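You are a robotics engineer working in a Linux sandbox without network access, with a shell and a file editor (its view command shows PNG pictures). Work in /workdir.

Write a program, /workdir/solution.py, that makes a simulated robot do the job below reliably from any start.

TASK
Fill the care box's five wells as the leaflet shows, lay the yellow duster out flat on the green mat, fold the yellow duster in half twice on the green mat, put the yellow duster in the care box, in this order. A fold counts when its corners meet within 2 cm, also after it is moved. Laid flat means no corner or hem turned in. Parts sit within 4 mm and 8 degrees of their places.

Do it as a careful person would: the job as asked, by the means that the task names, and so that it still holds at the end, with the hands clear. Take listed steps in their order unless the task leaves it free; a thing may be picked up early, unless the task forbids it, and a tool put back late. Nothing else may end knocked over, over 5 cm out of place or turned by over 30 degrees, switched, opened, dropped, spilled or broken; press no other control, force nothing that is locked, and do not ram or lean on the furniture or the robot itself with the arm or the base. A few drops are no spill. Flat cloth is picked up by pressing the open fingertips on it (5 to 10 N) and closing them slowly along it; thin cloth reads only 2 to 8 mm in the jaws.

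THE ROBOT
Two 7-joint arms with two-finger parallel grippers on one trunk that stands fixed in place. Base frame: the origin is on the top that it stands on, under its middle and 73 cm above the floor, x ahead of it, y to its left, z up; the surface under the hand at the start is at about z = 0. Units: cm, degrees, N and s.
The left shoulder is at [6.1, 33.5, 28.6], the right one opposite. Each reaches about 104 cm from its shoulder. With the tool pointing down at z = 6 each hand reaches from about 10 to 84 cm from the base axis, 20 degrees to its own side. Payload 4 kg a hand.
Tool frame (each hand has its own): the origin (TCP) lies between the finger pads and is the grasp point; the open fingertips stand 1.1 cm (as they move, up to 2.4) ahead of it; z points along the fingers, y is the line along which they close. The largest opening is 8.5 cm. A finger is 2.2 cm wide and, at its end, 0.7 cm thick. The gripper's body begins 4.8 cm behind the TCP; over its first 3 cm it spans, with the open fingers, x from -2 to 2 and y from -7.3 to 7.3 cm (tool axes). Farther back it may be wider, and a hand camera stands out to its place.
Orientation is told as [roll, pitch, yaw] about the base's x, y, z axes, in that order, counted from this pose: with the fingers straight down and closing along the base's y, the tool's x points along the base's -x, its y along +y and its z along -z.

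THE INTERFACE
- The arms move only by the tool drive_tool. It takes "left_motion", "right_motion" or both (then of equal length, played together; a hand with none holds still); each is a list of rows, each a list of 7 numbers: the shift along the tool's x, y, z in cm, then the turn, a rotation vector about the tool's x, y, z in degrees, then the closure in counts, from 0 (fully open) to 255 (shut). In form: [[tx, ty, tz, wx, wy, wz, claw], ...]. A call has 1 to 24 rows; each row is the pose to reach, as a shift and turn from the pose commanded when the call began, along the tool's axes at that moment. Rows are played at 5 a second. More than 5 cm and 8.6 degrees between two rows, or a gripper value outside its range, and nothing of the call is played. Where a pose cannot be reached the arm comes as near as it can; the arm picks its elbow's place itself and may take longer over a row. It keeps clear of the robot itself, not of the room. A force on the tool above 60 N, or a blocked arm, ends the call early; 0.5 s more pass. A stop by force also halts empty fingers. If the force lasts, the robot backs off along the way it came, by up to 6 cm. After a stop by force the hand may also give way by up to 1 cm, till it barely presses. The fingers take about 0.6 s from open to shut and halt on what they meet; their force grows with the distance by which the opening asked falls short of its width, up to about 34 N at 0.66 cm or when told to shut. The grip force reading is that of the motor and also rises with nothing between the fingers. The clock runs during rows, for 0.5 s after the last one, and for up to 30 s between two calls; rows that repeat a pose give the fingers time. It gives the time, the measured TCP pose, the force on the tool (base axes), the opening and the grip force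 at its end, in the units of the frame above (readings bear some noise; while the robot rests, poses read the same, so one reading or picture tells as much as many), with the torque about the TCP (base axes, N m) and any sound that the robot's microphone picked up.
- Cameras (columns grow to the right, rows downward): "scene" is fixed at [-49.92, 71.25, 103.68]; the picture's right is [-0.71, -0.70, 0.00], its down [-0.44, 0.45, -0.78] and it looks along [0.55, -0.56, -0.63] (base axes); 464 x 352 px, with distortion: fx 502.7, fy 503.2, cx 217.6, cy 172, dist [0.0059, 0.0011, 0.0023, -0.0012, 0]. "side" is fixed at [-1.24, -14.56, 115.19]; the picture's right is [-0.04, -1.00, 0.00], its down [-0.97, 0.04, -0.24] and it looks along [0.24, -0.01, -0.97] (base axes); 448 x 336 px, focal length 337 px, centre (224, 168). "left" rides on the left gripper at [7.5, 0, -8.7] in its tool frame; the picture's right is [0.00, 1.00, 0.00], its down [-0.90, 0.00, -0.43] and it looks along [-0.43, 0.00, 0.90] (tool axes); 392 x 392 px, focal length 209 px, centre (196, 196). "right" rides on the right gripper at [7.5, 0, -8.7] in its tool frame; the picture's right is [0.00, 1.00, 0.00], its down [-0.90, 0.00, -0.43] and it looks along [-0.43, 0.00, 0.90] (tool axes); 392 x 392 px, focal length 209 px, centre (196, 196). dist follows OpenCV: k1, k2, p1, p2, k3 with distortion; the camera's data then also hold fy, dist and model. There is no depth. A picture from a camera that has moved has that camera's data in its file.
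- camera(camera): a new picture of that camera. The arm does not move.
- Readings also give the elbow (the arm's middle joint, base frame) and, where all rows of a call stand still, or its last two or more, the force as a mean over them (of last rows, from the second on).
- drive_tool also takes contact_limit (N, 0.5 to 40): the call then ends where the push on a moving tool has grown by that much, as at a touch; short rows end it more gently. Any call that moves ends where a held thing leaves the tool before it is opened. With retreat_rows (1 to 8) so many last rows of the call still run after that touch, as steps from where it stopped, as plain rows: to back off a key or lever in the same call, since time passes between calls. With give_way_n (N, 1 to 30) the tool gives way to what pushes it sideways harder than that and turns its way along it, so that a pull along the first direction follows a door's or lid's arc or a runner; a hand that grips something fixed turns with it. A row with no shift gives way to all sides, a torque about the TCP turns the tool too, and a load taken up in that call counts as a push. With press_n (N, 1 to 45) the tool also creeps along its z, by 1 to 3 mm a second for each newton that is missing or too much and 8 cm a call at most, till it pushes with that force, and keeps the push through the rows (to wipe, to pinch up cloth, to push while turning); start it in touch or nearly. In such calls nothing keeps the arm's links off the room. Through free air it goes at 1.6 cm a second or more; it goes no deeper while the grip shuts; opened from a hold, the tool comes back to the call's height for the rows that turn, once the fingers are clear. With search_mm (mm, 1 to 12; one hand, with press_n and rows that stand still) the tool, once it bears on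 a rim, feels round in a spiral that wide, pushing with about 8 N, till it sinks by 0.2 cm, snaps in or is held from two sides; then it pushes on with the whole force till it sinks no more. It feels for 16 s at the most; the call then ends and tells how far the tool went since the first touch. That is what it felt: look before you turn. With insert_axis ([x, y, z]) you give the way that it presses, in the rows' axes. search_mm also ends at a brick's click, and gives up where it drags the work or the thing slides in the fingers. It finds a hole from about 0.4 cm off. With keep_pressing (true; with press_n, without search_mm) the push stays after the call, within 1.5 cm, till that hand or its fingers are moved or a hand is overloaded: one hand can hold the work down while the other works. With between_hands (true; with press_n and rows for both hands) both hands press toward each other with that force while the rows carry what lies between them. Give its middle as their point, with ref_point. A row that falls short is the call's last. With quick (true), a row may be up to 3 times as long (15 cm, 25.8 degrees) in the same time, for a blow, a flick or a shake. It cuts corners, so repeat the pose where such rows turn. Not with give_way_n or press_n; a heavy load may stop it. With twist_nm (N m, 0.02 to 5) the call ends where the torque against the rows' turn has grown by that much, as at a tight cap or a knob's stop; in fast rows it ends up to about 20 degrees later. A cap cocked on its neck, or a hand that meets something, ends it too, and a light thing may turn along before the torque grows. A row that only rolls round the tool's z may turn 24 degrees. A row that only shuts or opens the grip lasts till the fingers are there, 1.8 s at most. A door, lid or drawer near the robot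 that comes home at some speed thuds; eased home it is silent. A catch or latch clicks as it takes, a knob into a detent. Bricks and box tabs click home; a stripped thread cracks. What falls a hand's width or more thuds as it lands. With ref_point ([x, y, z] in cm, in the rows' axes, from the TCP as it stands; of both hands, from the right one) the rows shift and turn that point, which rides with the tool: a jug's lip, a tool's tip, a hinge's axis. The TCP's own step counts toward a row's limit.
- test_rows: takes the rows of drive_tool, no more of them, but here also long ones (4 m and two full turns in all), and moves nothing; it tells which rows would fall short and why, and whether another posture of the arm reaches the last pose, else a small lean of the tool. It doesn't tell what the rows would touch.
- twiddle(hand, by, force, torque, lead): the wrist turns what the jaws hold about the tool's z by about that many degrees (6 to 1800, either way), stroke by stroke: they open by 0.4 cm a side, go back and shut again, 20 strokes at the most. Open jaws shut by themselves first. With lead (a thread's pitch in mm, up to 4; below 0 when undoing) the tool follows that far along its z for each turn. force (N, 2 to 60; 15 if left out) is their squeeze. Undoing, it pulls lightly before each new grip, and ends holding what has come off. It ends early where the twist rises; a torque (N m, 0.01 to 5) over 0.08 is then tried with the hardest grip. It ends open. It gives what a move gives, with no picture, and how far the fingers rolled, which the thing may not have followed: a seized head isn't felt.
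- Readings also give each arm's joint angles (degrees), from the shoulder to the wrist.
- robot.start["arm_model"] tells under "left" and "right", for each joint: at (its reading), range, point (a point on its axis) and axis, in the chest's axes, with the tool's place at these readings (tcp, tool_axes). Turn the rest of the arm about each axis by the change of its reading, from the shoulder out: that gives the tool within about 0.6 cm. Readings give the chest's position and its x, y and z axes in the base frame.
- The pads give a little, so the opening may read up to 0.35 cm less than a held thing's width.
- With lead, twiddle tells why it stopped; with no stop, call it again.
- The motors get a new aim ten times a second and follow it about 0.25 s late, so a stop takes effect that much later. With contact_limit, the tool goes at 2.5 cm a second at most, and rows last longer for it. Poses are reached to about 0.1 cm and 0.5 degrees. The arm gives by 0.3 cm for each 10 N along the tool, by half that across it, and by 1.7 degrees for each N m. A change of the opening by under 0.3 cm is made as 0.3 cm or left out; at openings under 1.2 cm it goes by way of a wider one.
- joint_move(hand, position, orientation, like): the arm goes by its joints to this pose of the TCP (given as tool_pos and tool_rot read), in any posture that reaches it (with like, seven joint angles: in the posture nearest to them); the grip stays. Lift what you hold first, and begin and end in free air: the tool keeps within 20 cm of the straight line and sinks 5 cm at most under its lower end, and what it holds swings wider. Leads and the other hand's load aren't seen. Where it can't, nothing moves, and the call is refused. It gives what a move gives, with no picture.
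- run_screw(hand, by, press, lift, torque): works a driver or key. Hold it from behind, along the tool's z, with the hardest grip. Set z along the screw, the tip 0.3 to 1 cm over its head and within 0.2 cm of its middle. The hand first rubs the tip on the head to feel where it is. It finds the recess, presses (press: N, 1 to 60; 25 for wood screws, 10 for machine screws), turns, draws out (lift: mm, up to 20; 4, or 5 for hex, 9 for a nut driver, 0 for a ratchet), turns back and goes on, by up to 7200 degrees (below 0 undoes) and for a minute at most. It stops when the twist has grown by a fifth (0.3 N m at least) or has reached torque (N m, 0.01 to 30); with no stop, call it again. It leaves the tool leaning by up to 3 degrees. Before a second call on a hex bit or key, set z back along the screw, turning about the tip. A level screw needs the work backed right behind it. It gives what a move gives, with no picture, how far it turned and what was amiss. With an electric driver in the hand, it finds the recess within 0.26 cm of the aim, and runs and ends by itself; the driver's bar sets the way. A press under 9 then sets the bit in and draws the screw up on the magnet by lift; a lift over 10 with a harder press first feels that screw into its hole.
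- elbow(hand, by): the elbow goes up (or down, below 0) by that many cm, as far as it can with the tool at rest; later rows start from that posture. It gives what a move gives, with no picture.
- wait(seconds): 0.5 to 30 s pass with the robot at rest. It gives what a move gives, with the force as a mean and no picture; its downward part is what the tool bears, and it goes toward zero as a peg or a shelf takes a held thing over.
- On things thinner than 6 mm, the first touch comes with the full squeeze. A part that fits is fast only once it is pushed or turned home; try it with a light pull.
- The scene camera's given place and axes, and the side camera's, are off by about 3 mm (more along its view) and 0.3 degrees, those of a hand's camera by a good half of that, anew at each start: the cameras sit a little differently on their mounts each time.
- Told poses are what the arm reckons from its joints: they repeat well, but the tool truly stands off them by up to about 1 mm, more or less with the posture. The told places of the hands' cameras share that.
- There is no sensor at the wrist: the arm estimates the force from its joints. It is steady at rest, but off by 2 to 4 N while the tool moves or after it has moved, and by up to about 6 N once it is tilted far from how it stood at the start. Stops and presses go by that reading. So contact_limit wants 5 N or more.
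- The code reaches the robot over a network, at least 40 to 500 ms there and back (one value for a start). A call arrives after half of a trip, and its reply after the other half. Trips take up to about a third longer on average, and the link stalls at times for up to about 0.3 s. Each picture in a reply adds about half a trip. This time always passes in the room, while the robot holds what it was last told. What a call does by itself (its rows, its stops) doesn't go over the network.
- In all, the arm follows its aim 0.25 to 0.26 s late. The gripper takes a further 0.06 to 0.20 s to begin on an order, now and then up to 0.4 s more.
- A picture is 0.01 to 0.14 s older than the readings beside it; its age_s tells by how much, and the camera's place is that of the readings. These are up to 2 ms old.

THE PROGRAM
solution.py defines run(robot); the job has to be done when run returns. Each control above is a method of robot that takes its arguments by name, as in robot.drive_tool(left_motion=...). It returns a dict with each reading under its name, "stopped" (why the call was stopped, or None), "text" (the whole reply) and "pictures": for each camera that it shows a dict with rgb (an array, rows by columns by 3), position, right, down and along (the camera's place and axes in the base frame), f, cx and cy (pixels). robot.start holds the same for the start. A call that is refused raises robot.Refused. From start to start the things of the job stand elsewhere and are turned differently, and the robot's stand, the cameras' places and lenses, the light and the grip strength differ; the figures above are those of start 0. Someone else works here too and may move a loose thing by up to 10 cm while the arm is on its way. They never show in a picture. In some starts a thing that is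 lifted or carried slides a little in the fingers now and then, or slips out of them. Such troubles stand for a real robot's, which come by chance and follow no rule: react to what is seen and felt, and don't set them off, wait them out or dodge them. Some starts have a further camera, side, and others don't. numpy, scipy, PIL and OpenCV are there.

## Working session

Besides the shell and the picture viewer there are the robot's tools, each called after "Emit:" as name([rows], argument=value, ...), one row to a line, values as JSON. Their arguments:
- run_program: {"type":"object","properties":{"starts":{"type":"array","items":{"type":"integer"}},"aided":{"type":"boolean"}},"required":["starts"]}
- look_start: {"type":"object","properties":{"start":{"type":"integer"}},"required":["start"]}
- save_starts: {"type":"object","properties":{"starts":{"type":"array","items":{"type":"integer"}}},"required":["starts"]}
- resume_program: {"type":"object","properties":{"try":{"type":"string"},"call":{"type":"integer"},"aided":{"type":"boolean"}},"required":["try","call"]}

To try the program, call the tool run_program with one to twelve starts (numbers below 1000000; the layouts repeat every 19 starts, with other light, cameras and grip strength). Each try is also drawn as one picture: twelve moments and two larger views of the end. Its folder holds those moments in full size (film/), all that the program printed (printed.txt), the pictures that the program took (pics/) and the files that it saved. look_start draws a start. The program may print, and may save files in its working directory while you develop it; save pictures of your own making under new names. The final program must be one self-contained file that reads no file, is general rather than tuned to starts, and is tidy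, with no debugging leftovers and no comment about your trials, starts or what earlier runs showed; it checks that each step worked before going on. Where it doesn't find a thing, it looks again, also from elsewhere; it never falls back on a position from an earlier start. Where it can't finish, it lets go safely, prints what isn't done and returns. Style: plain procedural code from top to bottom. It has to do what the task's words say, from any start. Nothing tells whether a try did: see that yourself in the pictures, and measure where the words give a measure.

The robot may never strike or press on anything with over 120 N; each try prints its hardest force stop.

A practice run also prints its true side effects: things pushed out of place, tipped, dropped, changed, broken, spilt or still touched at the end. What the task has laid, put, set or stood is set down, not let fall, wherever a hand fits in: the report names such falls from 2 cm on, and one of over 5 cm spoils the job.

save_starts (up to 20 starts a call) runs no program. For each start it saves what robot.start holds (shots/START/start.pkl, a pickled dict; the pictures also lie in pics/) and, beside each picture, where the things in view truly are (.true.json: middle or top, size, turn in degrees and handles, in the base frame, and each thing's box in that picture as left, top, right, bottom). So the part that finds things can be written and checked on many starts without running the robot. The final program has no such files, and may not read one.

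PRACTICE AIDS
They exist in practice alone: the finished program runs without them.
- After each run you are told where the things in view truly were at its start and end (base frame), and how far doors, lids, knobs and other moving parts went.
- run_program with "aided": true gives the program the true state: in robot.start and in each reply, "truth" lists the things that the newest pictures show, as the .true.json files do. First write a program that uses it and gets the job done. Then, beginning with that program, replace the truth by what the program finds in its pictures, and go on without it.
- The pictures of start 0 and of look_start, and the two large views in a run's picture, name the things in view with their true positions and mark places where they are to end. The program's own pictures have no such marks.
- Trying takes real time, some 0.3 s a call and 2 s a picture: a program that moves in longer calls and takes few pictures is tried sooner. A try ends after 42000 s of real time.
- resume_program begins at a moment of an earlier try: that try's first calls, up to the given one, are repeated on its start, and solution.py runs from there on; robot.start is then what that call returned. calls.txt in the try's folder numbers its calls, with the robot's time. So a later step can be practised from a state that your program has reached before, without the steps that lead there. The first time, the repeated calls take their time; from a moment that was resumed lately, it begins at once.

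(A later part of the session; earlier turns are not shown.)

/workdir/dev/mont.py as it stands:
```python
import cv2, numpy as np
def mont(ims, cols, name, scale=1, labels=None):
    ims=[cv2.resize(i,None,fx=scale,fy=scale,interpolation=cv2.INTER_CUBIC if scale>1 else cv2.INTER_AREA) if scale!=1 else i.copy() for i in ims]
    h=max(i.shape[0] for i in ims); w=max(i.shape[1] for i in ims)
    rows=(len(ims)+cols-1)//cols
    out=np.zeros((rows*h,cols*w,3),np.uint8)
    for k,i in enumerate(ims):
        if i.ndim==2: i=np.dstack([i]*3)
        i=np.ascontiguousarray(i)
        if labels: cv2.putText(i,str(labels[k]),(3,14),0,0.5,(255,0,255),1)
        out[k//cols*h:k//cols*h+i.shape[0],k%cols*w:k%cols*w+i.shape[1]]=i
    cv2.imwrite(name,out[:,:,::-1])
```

View /workdir/v/a.png

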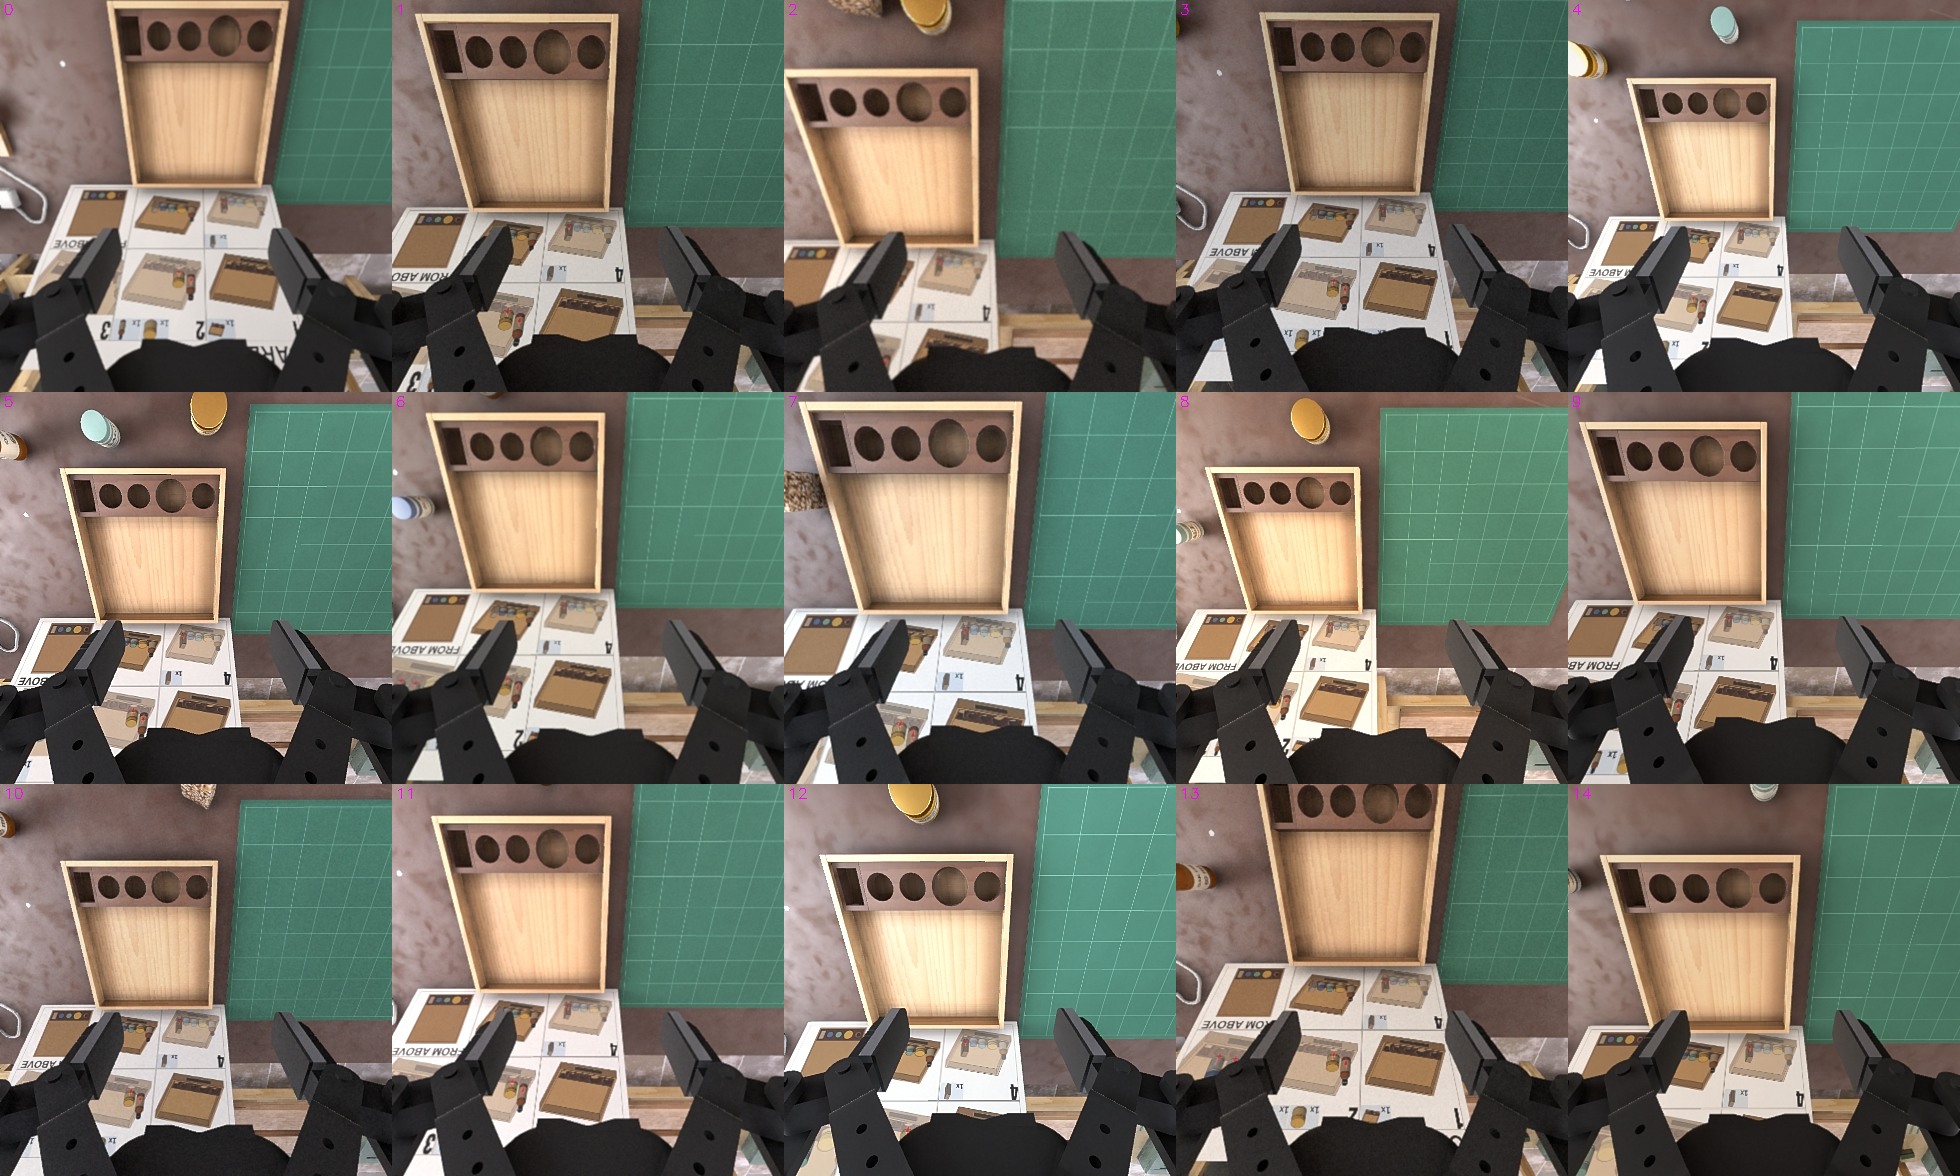

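```bash
cd /workdir; cat > dev/lib0.py <<'E'
import numpy as np, cv2, pickle, time
from scipy.spatial.transform import Rotation as Rot
np.set_printoptions(precision=2, suppress=True, linewidth=200)
R0 = np.diag([-1.0, 1.0, -1.0])
S = {}
def rpy(roll=0, pitch=0, yaw=0):
    return Rot.from_euler('xyz', [roll, pitch, yaw], degrees=True).as_matrix() @ R0
def to_rpy(R):
    return Rot.from_matrix(R @ R0).as_euler('xyz', degrees=True)
def note(r):
    S['last'] = r
    return r
def meas(h):
    r = S['last']
    return np.array(r[h + '_tool_pos'], float), rpy(*r[h + '_tool_rot'])
def init(robot):
    S['robot'] = robot; S['last'] = robot.start; S['n'] = 0
    S['cmd'] = {h: meas(h) for h in ('left', 'right')}
    S['claw'] = {h: (0 if robot.start[h + '_finger_gap'] > 8.3 else 255 if robot.start[h + '_finger_gap'] < 1 else int(255*(1-robot.start[h + '_finger_gap']/8.5))) for h in ('left', 'right')}
def interp(a, b, t):
    v = Rot.from_matrix(a[1].T @ b[1]).as_rotvec()
    return a[0] + (b[0] - a[0]) * t, a[1] @ Rot.from_rotvec(v * t).as_matrix()
def play(paths, **kw):
    """paths: hand -> list of (pos, R, claw)"""
    n = max(len(p) for p in paths.values())
    for k in range(0, n, 24):
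        args = {}
        for h, p in paths.items():
            p = (p + [p[-1]] * (n - len(p)))[k:k + 24]
            p0, Rc = S['cmd'][h]
            args[h + '_motion'] = [[*map(float, Rc.T @ (q - p0)), *map(float, Rot.from_matrix(Rc.T @ R).as_rotvec(degrees=True)), float(c)] for q, R, c in p]
            S['cmd'][h] = (np.array(p[-1][0], float), p[-1][1]); S['claw'][h] = p[-1][2]
        r = note(S['robot'].drive_tool(**args, **kw))
        if r['stopped'] or 'press_n' in kw:
            for h in paths: S['cmd'][h] = meas(h)
            if r['stopped']:
                print('STOPPED', r['stopped']); break
    return r
def go(step=4.0, turn=8.0, hold=0, left=None, right=None, **kw):
    goals = {h: g for h, g in (('left', left), ('right', right)) if g is not None}
    n = 1; G = {}
    for h, g in goals.items():
        a = S['cmd'][h]
        p = a[0] if g[0] is None else np.array(g[0], float)
        R = a[1] if len(g) < 2 or g[1] is None else g[1]
        c = S['claw'][h] if len(g) < 3 or g[2] is None else g[2]
        G[h] = (p, R, c)
        n = max(n, int(np.ceil(np.linalg.norm(p - a[0]) / step)), int(np.ceil(np.degrees(Rot.from_matrix(a[1].T @ R).magnitude()) / turn)))
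    paths = {h: [(*interp(S['cmd'][h], G[h], min(1, (i + 1) / n)), G[h][2]) for i in range(n + hold)] for h in G}
    return play(paths, **kw)
def snap(cam, tag=None):
    r = note(S['robot'].camera(camera=cam))
    p = r['pictures'][cam]
    S['n'] += 1
    pickle.dump({'pic': p, 'truth': r.get('truth'), 'read': {k: v for k, v in r.items() if k not in ('pictures', 'truth', 'text')}}, open('p%02d_%s.pkl' % (S['n'], tag or cam), 'wb'))
    return p
def show(h, tag=''):
    r = S['last']
    print(tag, h, 't', r['clock'], 'pos', r[h + '_tool_pos'], 'rot', r[h + '_tool_rot'], 'F', r[h + '_wrist_force'], 'gap', r[h + '_finger_gap'], 'gf', r[h + '_grip_force'], 'q', r[h + '_joint angles'], 'cmd', S['cmd'][h][0])
def thing(name, r=None, key=None):
    r = r or S['last']
    for t in r['truth'] if isinstance(r['truth'], list) else r['truth']['things']:
        if t['name'] == name and (key is None or key in t): return t
E
cat > dev/e1.py <<'E'
def run(robot):
    init(robot)
    print(robot.start['truth'])
    t0=time.time()
    r=go(right=([48,-34,28], rpy(0,-35,0)), left=([44,41,22], rpy(0,10,0)))
    print(r['text']); print(r.keys(), list(r.get('pictures',{})), time.time()-t0)
    snap('right'); snap('left')
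    print(S['last']['text'], time.time()-t0)
    go(right=([60,-34,30], rpy(0,-30,0))); snap('right')
    go(right=([56,-46,17], rpy(0,-20,0))); snap('right')
    go(right=([56,-34,17], rpy(0,-20,0))); snap('right')
    go(right=([56,-22,17], rpy(0,-20,0))); snap('right')
    go(right=([38,-28.5,14], rpy(0,20,0))); snap('right')
    go(right=([25,-20,25], rpy(0,20,0))); snap('right'); show('right')
    snap('side'); snap('scene')
    print(time.time()-t0)
E
cat dev/lib0.py dev/e1.py > solution.py
```

```text
(no output)
```

Emit:
run_program(starts=[0], aided=true)

```text
start 0: the program crashed; ended at 20 s after 15 calls; force stops 0; side effects: none; picture: runs/002_start0/film.png
truly, at the start (base frame, cm): oak oil bottle middle [14.6, -15.5, 5.3], turned 42.0 degrees; beeswax jar middle [5.4, -23.9, 2.4], turned 27.0 degrees; green touch-up pot middle [17.6, -32.7, 2.8], turned -34.0 degrees; blue touch-up pot middle [14.8, -26.2, 2.8], turned -96.0 degrees; cork block middle [22.6, -16.7, 3.5], turned 106.0 degrees; yellow duster middle [39.3, 41.0, 1.8], its own corners [[46.7, 43.2, 0.1], [38.9, 39.1, 1.3], [25.6, 41.4, 0.1], [42.0, 50.7, 0.1]], 30% lying open; green mat top [39.5, 8.5, 0.2], turned -90.0 degrees; care box top [44.1, -28.5, 0.8], turned -90.0 degrees; care leaflet middle [65.4, -34.0, 13.3], turned -90.0 degrees; care box middle [41.0, -28.5, 1.8], turned -90.0 degrees
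truly, at the end (base frame, cm): oak oil bottle middle [14.6, -15.5, 5.3], turned 42.0 degrees; beeswax jar middle [5.4, -23.9, 2.4], turned 27.0 degrees; green touch-up pot middle [17.6, -32.7, 2.8], turned -34.0 degrees; blue touch-up pot middle [14.8, -26.2, 2.8], turned -96.0 degrees; cork block middle [22.6, -16.7, 3.5], turned 106.0 degrees; yellow duster middle [39.3, 41.0, 1.8], its own corners [[46.7, 43.2, 0.1], [38.9, 39.1, 1.3], [25.6, 41.4, 0.1], [42.0, 50.7, 0.1]], 30% lying open; green mat top [39.5, 8.5, 0.2], turned -90.0 degrees; care box top [44.1, -28.5, 0.8], turned -90.0 degrees; care box middle [41.0, -28.5, 1.8], turned -90.0 degrees
39.5, 8.5, 0.2], 'size': [42.0, 42.0], 'yaw': -90.0}, {'name': 'care box', 'top': [44.1, -28.5, 0.8], 'size': [23.4, 20.2], 'yaw': -90.0}, {'name': 'care leaflet', 'centre': [65.4, -34.0, 13.3], 'size': [42.0, 19.3, 26.5], 'yaw': -90.0, 'tilt': 0, 'foot_top_z': [0.0, 26.5]}, {'name': 'care box', 'centre': [41.0, -28.5, 1.8], 'size': [25.0, 28.0, 3.6], 'yaw': -90.0, 'tilt': 0, 'foot_top_z': [0.0, 3.6]}]
clock: 3.1
left_tool_pos: [44.08, 40.93, 22.01]
left_tool_rot: [-0.1, 9.9, 0.0]
left_wrist_force: [-0.1, 0.6, -1.2]
left_ft_torque: [-0.2, 0.25, 0.15]
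left_finger_gap: 8.52
left_grip_force: 0.0
left_joint angles: [-34.2, 27.2, -34.8, 94.3, 15.9, 73.8, 175.2]
left_elbow: [21.3, 44.2, 66.22]
right_tool_pos: [47.99, -34.05, 28.02]
right_tool_rot: [0.2, -34.9, 0.1]
right_wrist_force: [0.0, 2.3, 2.4]
right_ft_torque: [-0.3, 0.25, -0.05]
right_finger_gap: 8.52
right_grip_force: 0.1
right_joint angles: [-83.2, 24.1, -101.5, 124.3, 56.7, 36.6, 127.9]
right_elbow: [6.69, -49.59, 67.2]
left joints allow a turn about the tool's z of: [50.0, -360.0]
right joints allow a turn about the tool's z of: [360.0, -60.0]
chest position: [0.01, 0.0, 28.57]
chest axes: [[1.0, 0.0, 0.0], [0.0, 1.0, 0.0], [0.0, 0.0, 1.0]]
dict_keys(['stopped', 'text', 'clock', 'left_tool_pos', 'left_tool_rot', 'left_wrist_force', 'left_ft_torque', 'left_finger_gap', 'left_grip_force', 'left_joint angles', 'left_elbow', 'right_tool_pos', 'right_tool_rot', 'right_wrist_force', 'right_ft_torque', 'right_finger_gap', 'right_grip_force', 'right_joint angles', 'right_elbow', "left joints allow a turn about the tool's z of", "right joints allow a turn about the tool's z of", 'chest position', 'chest axes', 'truth', 'pictures']) [] 5.470188856124878
taken 9.62890362739563
Traceback (most recent call last):
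  File "solution.py", line 77, in run
    go(right=([25,-20,25], rpy(0,20,0))); snap('right'); show('right')
                                                         ~~~~^^^^^^^^^
  File "solution.py", line 59, in show
    print(tag, h, 't', r['clock'], 'pos', r[h + '_tool_pos'], 'rot', r[h + '_tool_rot'], 'F', r[h + '_wrist_force'], 'gap', r[h + '_finger_gap'], 'gf', r[h + '_grip_force'], 'q', r[h + '_joint angles'], 'cmd', S['cmd'][h][0])
                       ~^^^^^^^^^
KeyError: 'clock'
```

```bash
cd /workdir; ls runs/002_start0 runs/002_start0/*/; cat runs/002_start0/calls.txt; python3 -c "
import pickle,glob,sys
sys.path.insert(0,'dev')
from mont import *
F=sorted(glob.glob('runs/002_start0/p0*.pkl'))
print(F)
P=[pickle.load(open(f,'rb')) for f in F]
print(P[0]['read'],P[0]['truth'])
mont([p['pic']['rgb'][::-1,::-1] for p in P],4,'v/a.png',scale=1.25)
"
```

```text
runs/002_start0:
calls.txt
film
film.png
p01_right.pkl
p02_left.pkl
p03_right.pkl
p04_right.pkl
p05_right.pkl
p06_right.pkl
p07_right.pkl
p08_right.pkl
pics
printed.txt
solution.py

runs/002_start0/film/:
00_0s.png
01_0s.png
02_6s.png
03_6s.png
04_6s.png
05_12s.png
06_12s.png
07_19s.png
08_19s.png
09_19s.png
10_20s.png
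11_20s.png

runs/002_start0/pics/:
000_left.json
000_left.png
000_right.json
000_right.png
000_scene.json
000_scene.png
000_side.json
000_side.png
002_right.json
002_right.png
003_left.json
003_left.png
006_right.json
006_right.png
008_right.json
008_right.png
010_right.json
010_right.png
013_right.json
013_right.png
015_right.json
015_right.png
018_right.json
018_right.png
1 3.1 s drive_tool
2 3.6 s camera
3 4.3 s camera
4 6.3 s drive_tool
5 6.8 s camera
6 9.0 s drive_tool
7 9.4 s camera
8 11.2 s drive_tool
9 11.6 s camera
10 13.4 s drive_tool
11 13.8 s camera
12 16.0 s drive_tool
13 16.5 s camera
14 18.8 s drive_tool
15 19.3 s camera
['runs/002_start0/p01_right.pkl', 'runs/002_start0/p02_left.pkl', 'runs/002_start0/p03_right.pkl', 'runs/002_start0/p04_right.pkl', 'runs/002_start0/p05_right.pkl', 'runs/002_start0/p06_right.pkl', 'runs/002_start0/p07_right.pkl', 'runs/002_start0/p08_right.pkl']
{'stopped': None, 'taken': ''} [{'name': 'oak oil bottle', 'centre': [14.6, -15.5, 5.3], 'size': [3.6, 3.6, 10.6], 'yaw': 42.0, 'tilt': 0, 'foot_top_z': [0.0, 10.6]}, {'name': 'beeswax jar', 'centre': [5.4, -23.9, 2.4], 'size': [4.8, 4.8, 4.8], 'yaw': 27.0, 'tilt': 0, 'foot_top_z': [0.0, 4.8]}, {'name': 'green touch-up pot', 'centre': [17.6, -32.7, 2.8], 'size': [3.4, 3.4, 5.6], 'yaw': -34.0, 'tilt': 0, 'foot_top_z': [0.0, 5.6]}, {'name': 'blue touch-up pot', 'centre': [14.8, -26.2, 2.8], 'size': [3.4, 3.4, 5.6], 'yaw': -96.0, 'tilt': 0, 'foot_top_z': [0.0, 5.6]}, {'name': 'cork block', 'centre': [22.6, -16.7, 3.5], 'size': [2.4, 4.5, 7.0], 'yaw': 106.0, 'tilt': 0, 'foot_top_z': [0.0, 7.0]}, {'name': 'yellow duster', 'centre': [39.3, 41.0, 1.8], 'corners': [[24.8, 43.5, 0.5], [23.5, 37.8, 1.0], [50.8, 40.0, 1.8], [42.0, 50.7, 0.1]], 'top_z': 6.2, 'own_corners': [[46.7, 43.2, 0.1],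 [38.9, 39.1, 1.3], [25.6, 41.4, 0.1], [42.0, 50.7, 0.1]], 'lies_open': 0.3}, {'name': 'green mat', 'top': [39.5, 8.5, 0.2], 'size': [42.0, 42.0], 'yaw': -90.0}, {'name': 'care box', 'top': [44.1, -28.5, 0.8], 'size': [23.4, 20.2], 'yaw': -90.0}, {'name': 'care leaflet', 'centre': [65.4, -34.0, 13.3], 'size': [42.0, 19.3, 26.5], 'yaw': -90.0, 'tilt': 0, 'foot_top_z': [0.0, 26.5]}, {'name': 'care box', 'centre': [41.0, -28.5, 1.8], 'size': [25.0, 28.0, 3.6], 'yaw': -90.0, 'tilt': 0, 'foot_top_z': [0.0, 3.6]}]
```

View /workdir/v/a.png

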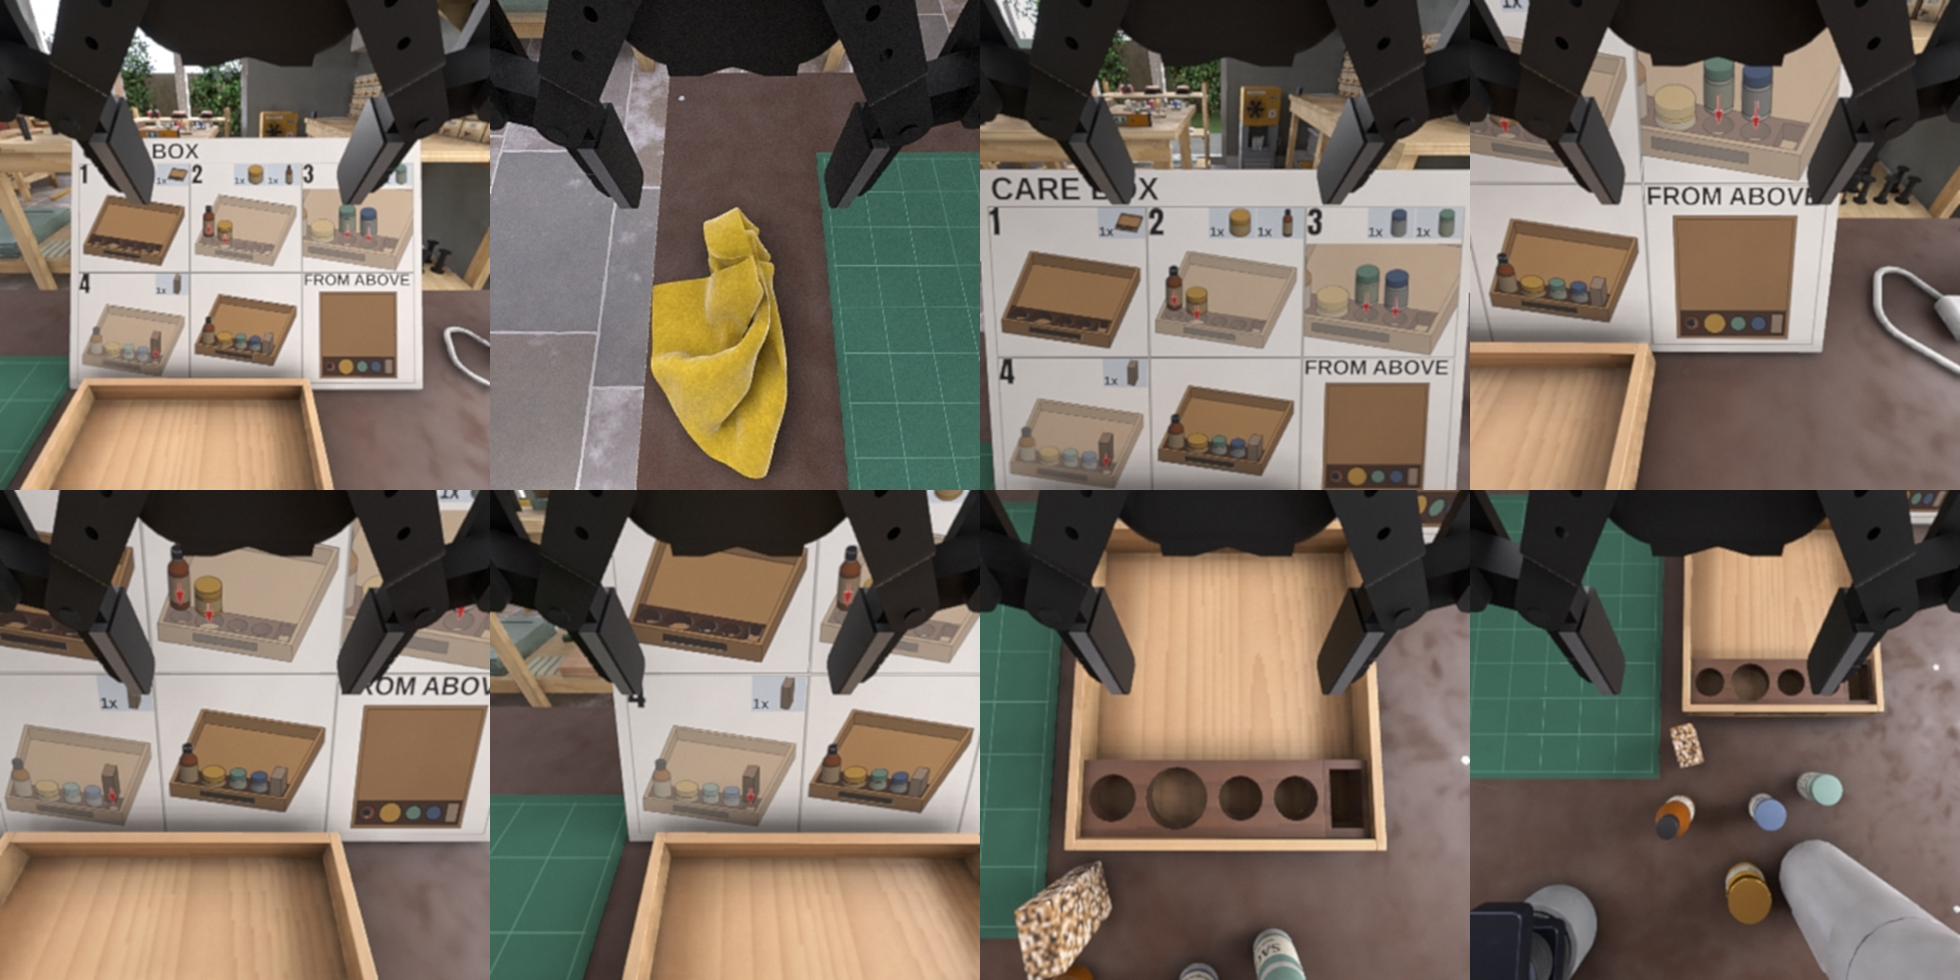

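```bash
cd /workdir; python3 - <<'E'
s=open('dev/lib0.py').read()
s=s.replace("""    r = note(S['robot'].camera(camera=cam))
""","""    r = S['robot'].camera(camera=cam)
""").replace("{k: v for k, v in r.items() if k not in","{k: v for k, v in S['last'].items() if k not in")
s+='''
def du(tag=''):
    t = thing('yellow duster')
    print(tag, 'duster', t and (t['centre'], t['own_corners'], t['top_z'], t['lies_open']), 'real %.0f' % (time.time() - T0))
T0 = time.time()
'''
open('dev/lib0.py','w').write(s)
E
cat > dev/e2.py <<'E'
def run(robot):
    init(robot)
    du()
    go(left=([36,41,12], rpy(0,0,0), 100), right=([38,-22,32], rpy(60,0,0))); show('left'); show('right')
    go(left=([36,41,2.8], ), step=2); show('left'); snap('left')
    go(left=(None,None,255), hold=3); show('left'); du()
    go(left=([36,41,35],), step=2); show('left'); du()
    go(left=([39,12,40],), step=2, hold=3); show('left'); du()
    snap('right'); snap('scene'); snap('side'); snap('left')
    go(right=([38,-15,18], rpy(90,0,0))); show('right'); du()
    snap('right')
    go(left=(None,rpy(0,0,60))); show('left'); du(); snap('right')
    go(left=(None,rpy(0,0,120))); show('left'); du(); snap('right')
    go(left=(None,rpy(0,0,0))); show('left'); du()
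    go(left=([55,12,33],)); du()
    go(left=([25,12,5],), step=2); du()
    go(left=(None,None,100), hold=2); du()
    go(left=([40,12,30],rpy(0,15,0),0)); du(); snap('left')
E
cat dev/lib0.py dev/e2.py > solution.py; pip list 2>/dev/null
```

```text
(no output)
```

Emit:
run_program(starts=[0], aided=true)

```text
start 0: the program ran to its end; ended at 47 s after 22 calls; force stops 0; side effects: none; picture: runs/003_start0/film.png
truly, at the start (base frame, cm): oak oil bottle middle [14.6, -15.5, 5.3], turned 42.0 degrees; beeswax jar middle [5.4, -23.9, 2.4], turned 27.0 degrees; green touch-up pot middle [17.6, -32.7, 2.8], turned -34.0 degrees; blue touch-up pot middle [14.8, -26.2, 2.8], turned -96.0 degrees; cork block middle [22.6, -16.7, 3.5], turned 106.0 degrees; yellow duster middle [39.3, 41.0, 1.8], its own corners [[46.7, 43.2, 0.1], [38.9, 39.1, 1.3], [25.6, 41.4, 0.1], [42.0, 50.7, 0.1]], 30% lying open; green mat top [39.5, 8.5, 0.2], turned -90.0 degrees; care box top [44.1, -28.5, 0.8], turned -90.0 degrees; care leaflet middle [65.4, -34.0, 13.3], turned -90.0 degrees; care box middle [41.0, -28.5, 1.8], turned -90.0 degrees
truly, at the end (base frame, cm): oak oil bottle middle [14.6, -15.5, 5.3], turned 42.0 degrees; beeswax jar middle [5.4, -23.9, 2.4], turned 27.0 degrees; green touch-up pot middle [17.6, -32.7, 2.8], turned -34.0 degrees; blue touch-up pot middle [14.8, -26.2, 2.8], turned -96.0 degrees; cork block middle [22.6, -16.7, 3.5], turned 106.0 degrees; yellow duster middle [30.3, 12.5, 1.8], its own corners [[45.1, 7.3, 0.6], [36.5, 14.4, 0.6], [29.8, 12.7, 0.3], [30.9, 18.7, 0.4]], 28% lying open; green mat top [39.5, 8.5, 0.2], turned -90.0 degrees; care box top [44.1, -28.5, 0.8], turned -90.0 degrees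; care box middle [41.0, -28.5, 1.8], turned -90.0 degrees; care leaflet middle [65.4, -34.0, 13.3], turned -90.0 degrees
1, 1.1, 2.0] gap 0.41 gf 34.2 q [-35.4, 35.9, -27.1, 131.3, 45.6, 21.7, 149.4] cmd [36.  41.   2.8]
 duster ([39.3, 40.9, 1.6], [[46.8, 43.2, 0.1], [39.2, 39.6, 0.2], [25.3, 40.8, 0.1], [40.4, 50.3, 0.1]], 6.2, 0.27) real 66
 left t 13.2 pos [35.91, 40.98, 35.03] rot [-0.2, -0.1, 0.0] F [0.0, 1.0, -1.7] gap 0.41 gf 33.8 q [-83.2, 30.5, -104.4, 97.2, 29.3, 90.7, 157.2] cmd [36. 41. 35.]
 duster ([37.3, 42.1, 28.0], [[44.4, 41.0, 17.0], [37.3, 40.9, 16.5], [29.5, 43.1, 20.3], [38.8, 47.1, 25.9]], 36.0, 0.14) real 120
 left t 17.8 pos [38.99, 11.96, 39.99] rot [0.0, -0.1, 0.0] F [0.0, 1.4, -1.1] gap 0.41 gf 33.9 q [-14.5, 24.2, -74.5, 76.2, 23.5, 96.3, 124.2] cmd [39. 12. 40.]
 duster ([40.3, 13.1, 33.0], [[47.5, 12.5, 21.9], [39.8, 12.0, 21.5], [32.7, 14.2, 25.3], [41.8, 18.2, 30.9]], 40.9, 0.14) real 181
 right t 22.3 pos [37.99, -14.96, 17.98] rot [90.5, -0.3, 0.0] F [0.1, 4.1, 1.6] gap 8.52 gf 0.1 q [-69.6, 110.4, -82.7, 121.7, 26.4, 37.7, 173.2] cmd [ 38. -15.  18.]
 duster ([40.3, 13.1, 33.0], [[47.4, 12.0, 21.9], [40.3, 12.1, 21.4], [32.5, 14.0, 25.3], [41.9, 18.1, 30.9]], 40.9, 0.14) real 243
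 left t 25.6 pos [39.04, 11.95, 39.99] rot [0.1, 0.0, 59.8] F [-0.5, 0.7, -1.2] gap 0.36 gf 33.5 q [-7.4, 18.1, -57.2, 76.1, 15.2, 93.8, 72.8] cmd [39. 12. 40.]
 duster ([38.8, 13.7, 32.9], [[43.2, 19.5, 21.9], [39.5, 13.4, 21.3], [35.2, 6.5, 24.8], [35.2, 17.3, 30.8]], 40.9, 0.13) real 297
 left t 28.9 pos [39.06, 11.98, 39.99] rot [0.0, 0.0, 120.0] F [0.7, 0.6, -1.6] gap 0.36 gf 33.7 q [0.6, 14.7, -43.0, 76.5, 10.0, 92.6, 17.7] cmd [39. 12. 40.]
 duster ([37.4, 12.7, 32.8], [[34.5, 19.5, 21.8], [38.2, 13.2, 21.2], [41.6, 6.4, 24.6], [32.5, 11.5, 30.8]], 40.9, 0.13) real 354
 left t 33.6 pos [39.04, 12.01, 40.02] rot [0.0, 0.1, -0.1] F [-0.3, 0.4, -2.2] gap 0.36 gf 33.7 q [-14.2, 24.1, -73.7, 75.9, 23.1, 96.5, 124.7] cmd [39. 12. 40.]
 duster ([40.4, 12.9, 32.5], [[47.1, 10.9, 21.1], [40.6, 12.2, 20.8], [32.7, 12.4, 24.6], [41.4, 16.9, 30.1]], 40.7, 0.13) real 434
 duster ([56.4, 12.9, 25.4], [[62.2, 10.3, 13.9], [55.0, 13.0, 14.0], [49.0, 12.2, 17.5], [57.5, 16.8, 23.0]], 33.6, 0.13) real 477
 duster ([30.3, 12.5, 1.9], [[45.2, 7.4, 0.6], [36.6, 14.4, 0.6], [29.8, 12.7, 0.3], [30.7, 18.7, 0.4]], 5.9, 0.27) real 567
 duster ([30.3, 12.5, 1.8], [[45.1, 7.3, 0.6], [36.5, 14.4, 0.6], [29.8, 12.7, 0.3], [30.9, 18.7, 0.4]], 5.2, 0.28) real 590
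 duster ([30.3, 12.5, 1.8], [[45.1, 7.3, 0.6], [36.5, 14.4, 0.6], [29.8, 12.7, 0.3], [30.9, 18.7, 0.4]], 5.2, 0.28) real 600
```

```bash
cd /workdir; head -c 2500 runs/003_start0/printed.txt; cat runs/003_start0/calls.txt; cat > dev/pm.py <<'E'
import pickle,glob,sys
sys.path.insert(0,'dev')
from mont import *
d=sys.argv[1]; cols=int(sys.argv[2]) if len(sys.argv)>2 else 4; sc=float(sys.argv[3]) if len(sys.argv)>3 else 1
F=sorted(glob.glob(d+'/p[0-9]*.pkl'))
if len(sys.argv)>4: F=eval('F['+sys.argv[4]+']')
P=[pickle.load(open(f,'rb')) for f in F]
def up(p):
    im=p['rgb']
    if im.shape[0]!=im.shape[1]: return im
    if abs(p['along'][2])>0.75:
        ref=np.array([1.,0,0])
    else: ref=np.array([0,0,1.])
    v=[-p['down']@ref,p['right']@ref,p['down']@ref,-p['right']@ref]
    return np.rot90(im,int(np.argmax(v)))
mont([up(p['pic']) for p in P],cols,'v/a.png',scale=sc,labels=[f.split('/')[-1][:-4] for f in F])
E
python3 dev/pm.py runs/003_start0 4 1.1; python3 -m pip list 2>/dev/null | head -30; which gcc g++ cc clang tcc; python3 -c "import numba"; python3 --version
```

```text
 duster ([39.3, 41.0, 1.8], [[46.7, 43.2, 0.1], [38.9, 39.1, 1.3], [25.6, 41.4, 0.1], [42.0, 50.7, 0.1]], 6.2, 0.3) real 0
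 left t 2.7 pos [35.97, 41.01, 11.94] rot [-0.1, 0.0, 0.0] F [1.2, 0.1, -0.3] gap 5.24 gf 0.1 q [-45.2, 22.8, -38.2, 126.0, 22.8, 38.0, 170.9] cmd [36. 41. 12.]
 right t 2.7 pos [37.95, -22.02, 32.1] rot [59.9, -0.1, -0.1] F [-0.7, 2.4, 0.7] gap 8.52 gf 0.1 q [-74.2, 67.3, -104.2, 113.9, 13.8, 55.4, 152.0] cmd [ 38. -22.  32.]
 left t 4.7 pos [35.97, 40.95, 2.81] rot [-0.1, 0.0, 0.0] F [0.1, 0.8, 0.7] gap 5.24 gf 1.1 q [-35.2, 36.2, -27.1, 131.2, 45.5, 22.1, 149.4] cmd [36.  41.   2.8]
 left t 8.8 pos [36.02, 40.97, 2.91] rot [-0.1, -0.3, 0.0] F [0.1, 1.1, 2.0] gap 0.41 gf 34.2 q [-35.4, 35.9, -27.1, 131.3, 45.6, 21.7, 149.4] cmd [36.  41.   2.8]
 duster ([39.3, 40.9, 1.6], [[46.8, 43.2, 0.1], [39.2, 39.6, 0.2], [25.3, 40.8, 0.1], [40.4, 50.3, 0.1]], 6.2, 0.27) real 66
 left t 13.2 pos [35.91, 40.98, 35.03] rot [-0.2, -0.1, 0.0] F [0.0, 1.0, -1.7] gap 0.41 gf 33.8 q [-83.2, 30.5, -104.4, 97.2, 29.3, 90.7, 157.2] cmd [36. 41. 35.]
 duster ([37.3, 42.1, 28.0], [[44.4, 41.0, 17.0], [37.3, 40.9, 16.5], [29.5, 43.1, 20.3], [38.8, 47.1, 25.9]], 36.0, 0.14) real 120
 left t 17.8 pos [38.99, 11.96, 39.99] rot [0.0, -0.1, 0.0] F [0.0, 1.4, -1.1] gap 0.41 gf 33.9 q [-14.5, 24.2, -74.5, 76.2, 23.5, 96.3, 124.2] cmd [39. 12. 40.]
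 duster ([40.3, 13.1, 33.0], [[47.5, 12.5, 21.9], [39.8, 12.0, 21.5], [32.7, 14.2, 25.3], [41.8, 18.2, 30.9]], 40.9, 0.14) real 181
 right t 22.3 pos [37.99, -14.96, 17.98] rot [90.5, -0.3, 0.0] F [0.1, 4.1, 1.6] gap 8.52 gf 0.1 q [-69.6, 110.4, -82.7, 121.7, 26.4, 37.7, 173.2] cmd [ 38. -15.  18.]
 duster ([40.3, 13.1, 33.0], [[47.4, 12.0, 21.9], [40.3, 12.1, 21.4], [32.5, 14.0, 25.3], [41.9, 18.1, 30.9]], 40.9, 0.14) real 243
 left t 25.6 pos [39.04, 11.95, 39.99] rot [0.1, 0.0, 59.8] F [-0.5, 0.7, -1.2] gap 0.36 gf 33.5 q [-7.4, 18.1, -57.2, 76.1, 15.2, 93.8, 72.8] cmd [39. 12. 40.]
 duster ([38.8, 13.7, 32.9], [[43.2, 19.5, 21.9], [39.5, 13.4, 21.3], [35.2, 6.5, 24.8], [35.2, 17.3, 30.8]], 40.9, 0.13) real 297
 left t 28.9 pos [39.06, 11.98, 39.99] rot [0.0, 0.0, 120.0] F [0.7, 0.6, -1.6] gap 0.36 gf 33.7 q [0.6, 14.7, -43.0, 76.5, 10.0, 92.6, 17.7] cmd [39. 12. 40.]
 duster ([37.4, 12.7, 32.8], [[34.5, 19.5, 21.8], [38.2, 13.2, 21.2], [41.6, 6.4, 24.6], [32.5, 11.5, 30.8]], 40.9, 0.13) real 354
 left t 33.6 pos [39.04, 12.01, 40.02] rot [0.0, 0.1, -0.1] F [-0.3, 0.4, -2.2] gap 0.36 gf 33.7 q [-14.2, 24.1, -73.7, 75.91 2.7 s drive_tool
2 4.7 s drive_tool
3 5.2 s camera
4 8.8 s drive_tool
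5 13.2 s drive_tool
6 17.8 s drive_tool
7 18.2 s camera
8 18.9 s camera
9 19.6 s camera
10 20.4 s camera
11 22.3 s drive_tool
12 22.8 s camera
13 25.6 s drive_tool
14 26.1 s camera
15 28.9 s drive_tool
16 29.4 s camera
17 33.6 s drive_tool
18 35.7 s drive_tool
19 41.0 s drive_tool
20 43.0 s drive_tool
21 45.7 s drive_tool
22 46.2 s camera
Python 3.13.15which: no gcc in (/usr/local/sbin:/usr/local/bin:/usr/sbin:/usr/bin:/sbin:/bin)
which: no g++ in (/usr/local/sbin:/usr/local/bin:/usr/sbin:/usr/bin:/sbin:/bin)
which: no cc in (/usr/local/sbin:/usr/local/bin:/usr/sbin:/usr/bin:/sbin:/bin)
which: no clang in (/usr/local/sbin:/usr/local/bin:/usr/sbin:/usr/bin:/sbin:/bin)
which: no tcc in (/usr/local/sbin:/usr/local/bin:/usr/sbin:/usr/bin:/sbin:/bin)
Traceback (most recent call last):
  File "<string>", line 1, in <module>
    import numba
ModuleNotFoundError: No module named 'numba'
```

View /workdir/v/a.png

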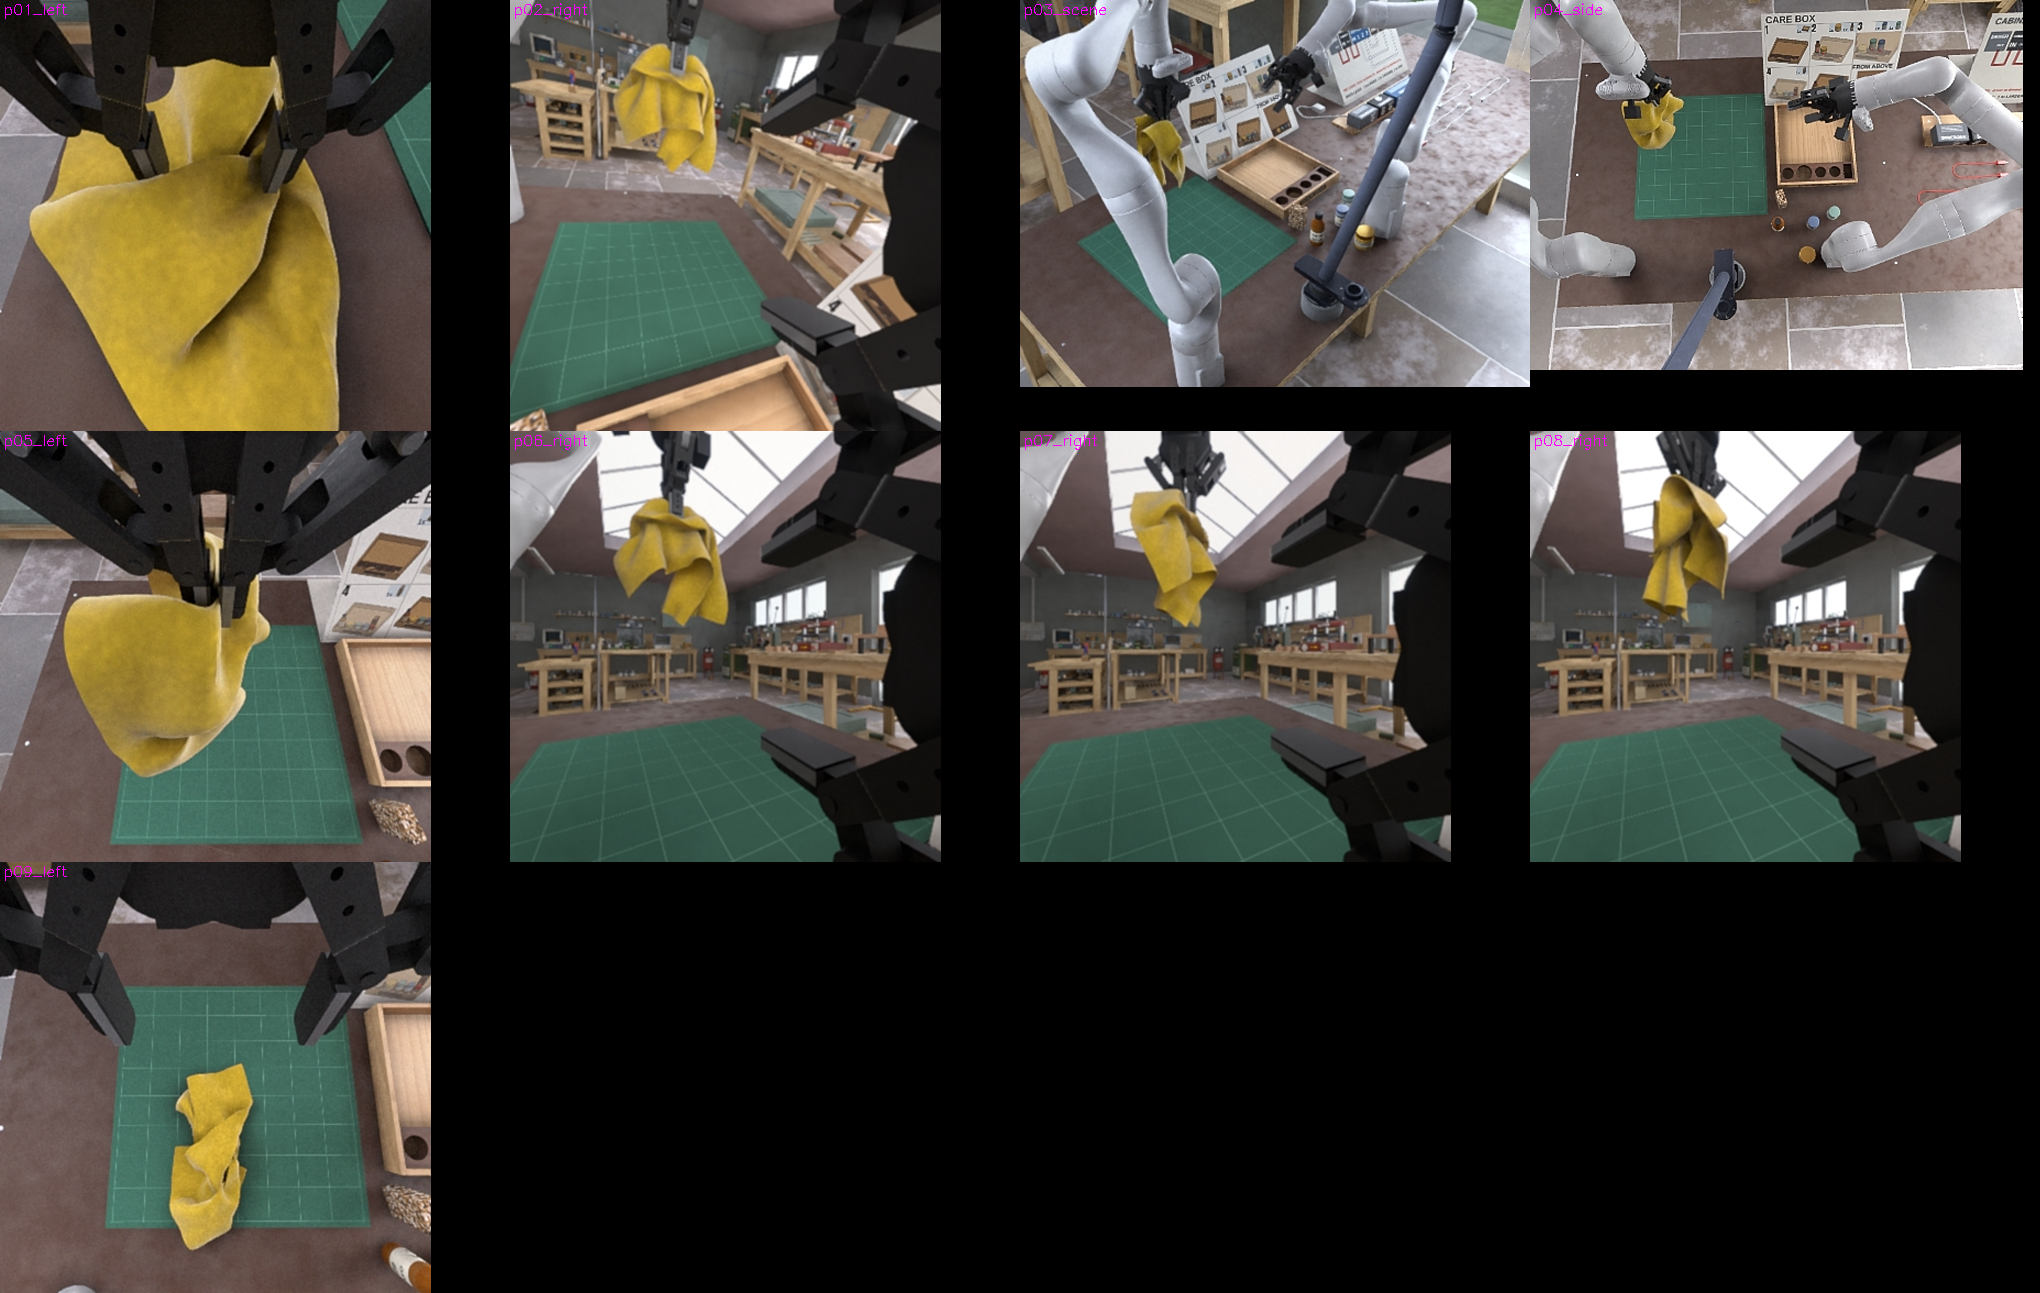

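```bash
cd /workdir; cat >> dev/lib0.py <<'E'
def unit(v):
    v = np.array(v, float); return v / np.linalg.norm(v)
def frame(z, x):
    z = unit(z); x = unit(np.array(x, float) - z * (z @ np.array(x, float)))
    return np.column_stack([x, np.cross(z, x), z])
def claw(gap):
    return float(np.clip(np.interp(gap, [0, 5.24, 8.52], [229, 100, 0]), 0, 255))
def pinch(h, gap=4.0, n=7, rows=6):
    p, R = S['cmd'][h]
    cs = [claw(gap)] * 3 + list(np.linspace(claw(gap), 255, rows + 1)[1:]) + [255]
    r = play({h: [(p, R, c) for c in cs]}, press_n=n)
    show(h, 'pinch')
    return r
E
cat > dev/e3.py <<'E'
def run(robot):
    init(robot)
    print('wall', time.strftime('%H:%M:%S'))
    du()
    d = thing('yellow duster'); mat = np.array(thing('green mat')['top'])
    c = np.array(d['own_corners'][2]); m = np.array(d['centre'])
    u = unit([*(m - c)[:2], 0]); yaw = np.degrees(np.arctan2(u[1], u[0]))
    g = c + 2.2 * u
    H = np.array([42, mat[1] - 3, 52.0])
    w = unit([H[0] - 6, H[1] + 33, 0])
    Rr = frame(w + [0, 0, 0.1], [0, 0, 1])
    go(left=([g[0] + 6, g[1], 18], rpy(0, 12, yaw), claw(4)), right=([*(H - 26 * w)[:2], 32], Rr), step=4.5); show('left'); show('right')
    snap('left')
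    go(left=([g[0], g[1], 9], rpy(0, 0, yaw)))
    go(left=([g[0], g[1], 2.8],), step=3); show('left')
    pinch('left'); du()
    play({'left': [(np.array([g[0] + 0.4 * k, g[1], 3 + 3.5 * k]), S['cmd']['left'][1], 255) for k in range(1, 14)]}); show('left'); du()
    go(left=(H, rpy(0, 0, 0)), step=3, hold=2); show('left'); du()
    snap('right'); snap('left')
    for a in (60, 120):
        go(left=(None, rpy(0, 0, a))); du(); snap('right')
    print('wall', time.strftime('%H:%M:%S'))
E
cat dev/lib0.py dev/e3.py > solution.py
```

```text
(no output)
```

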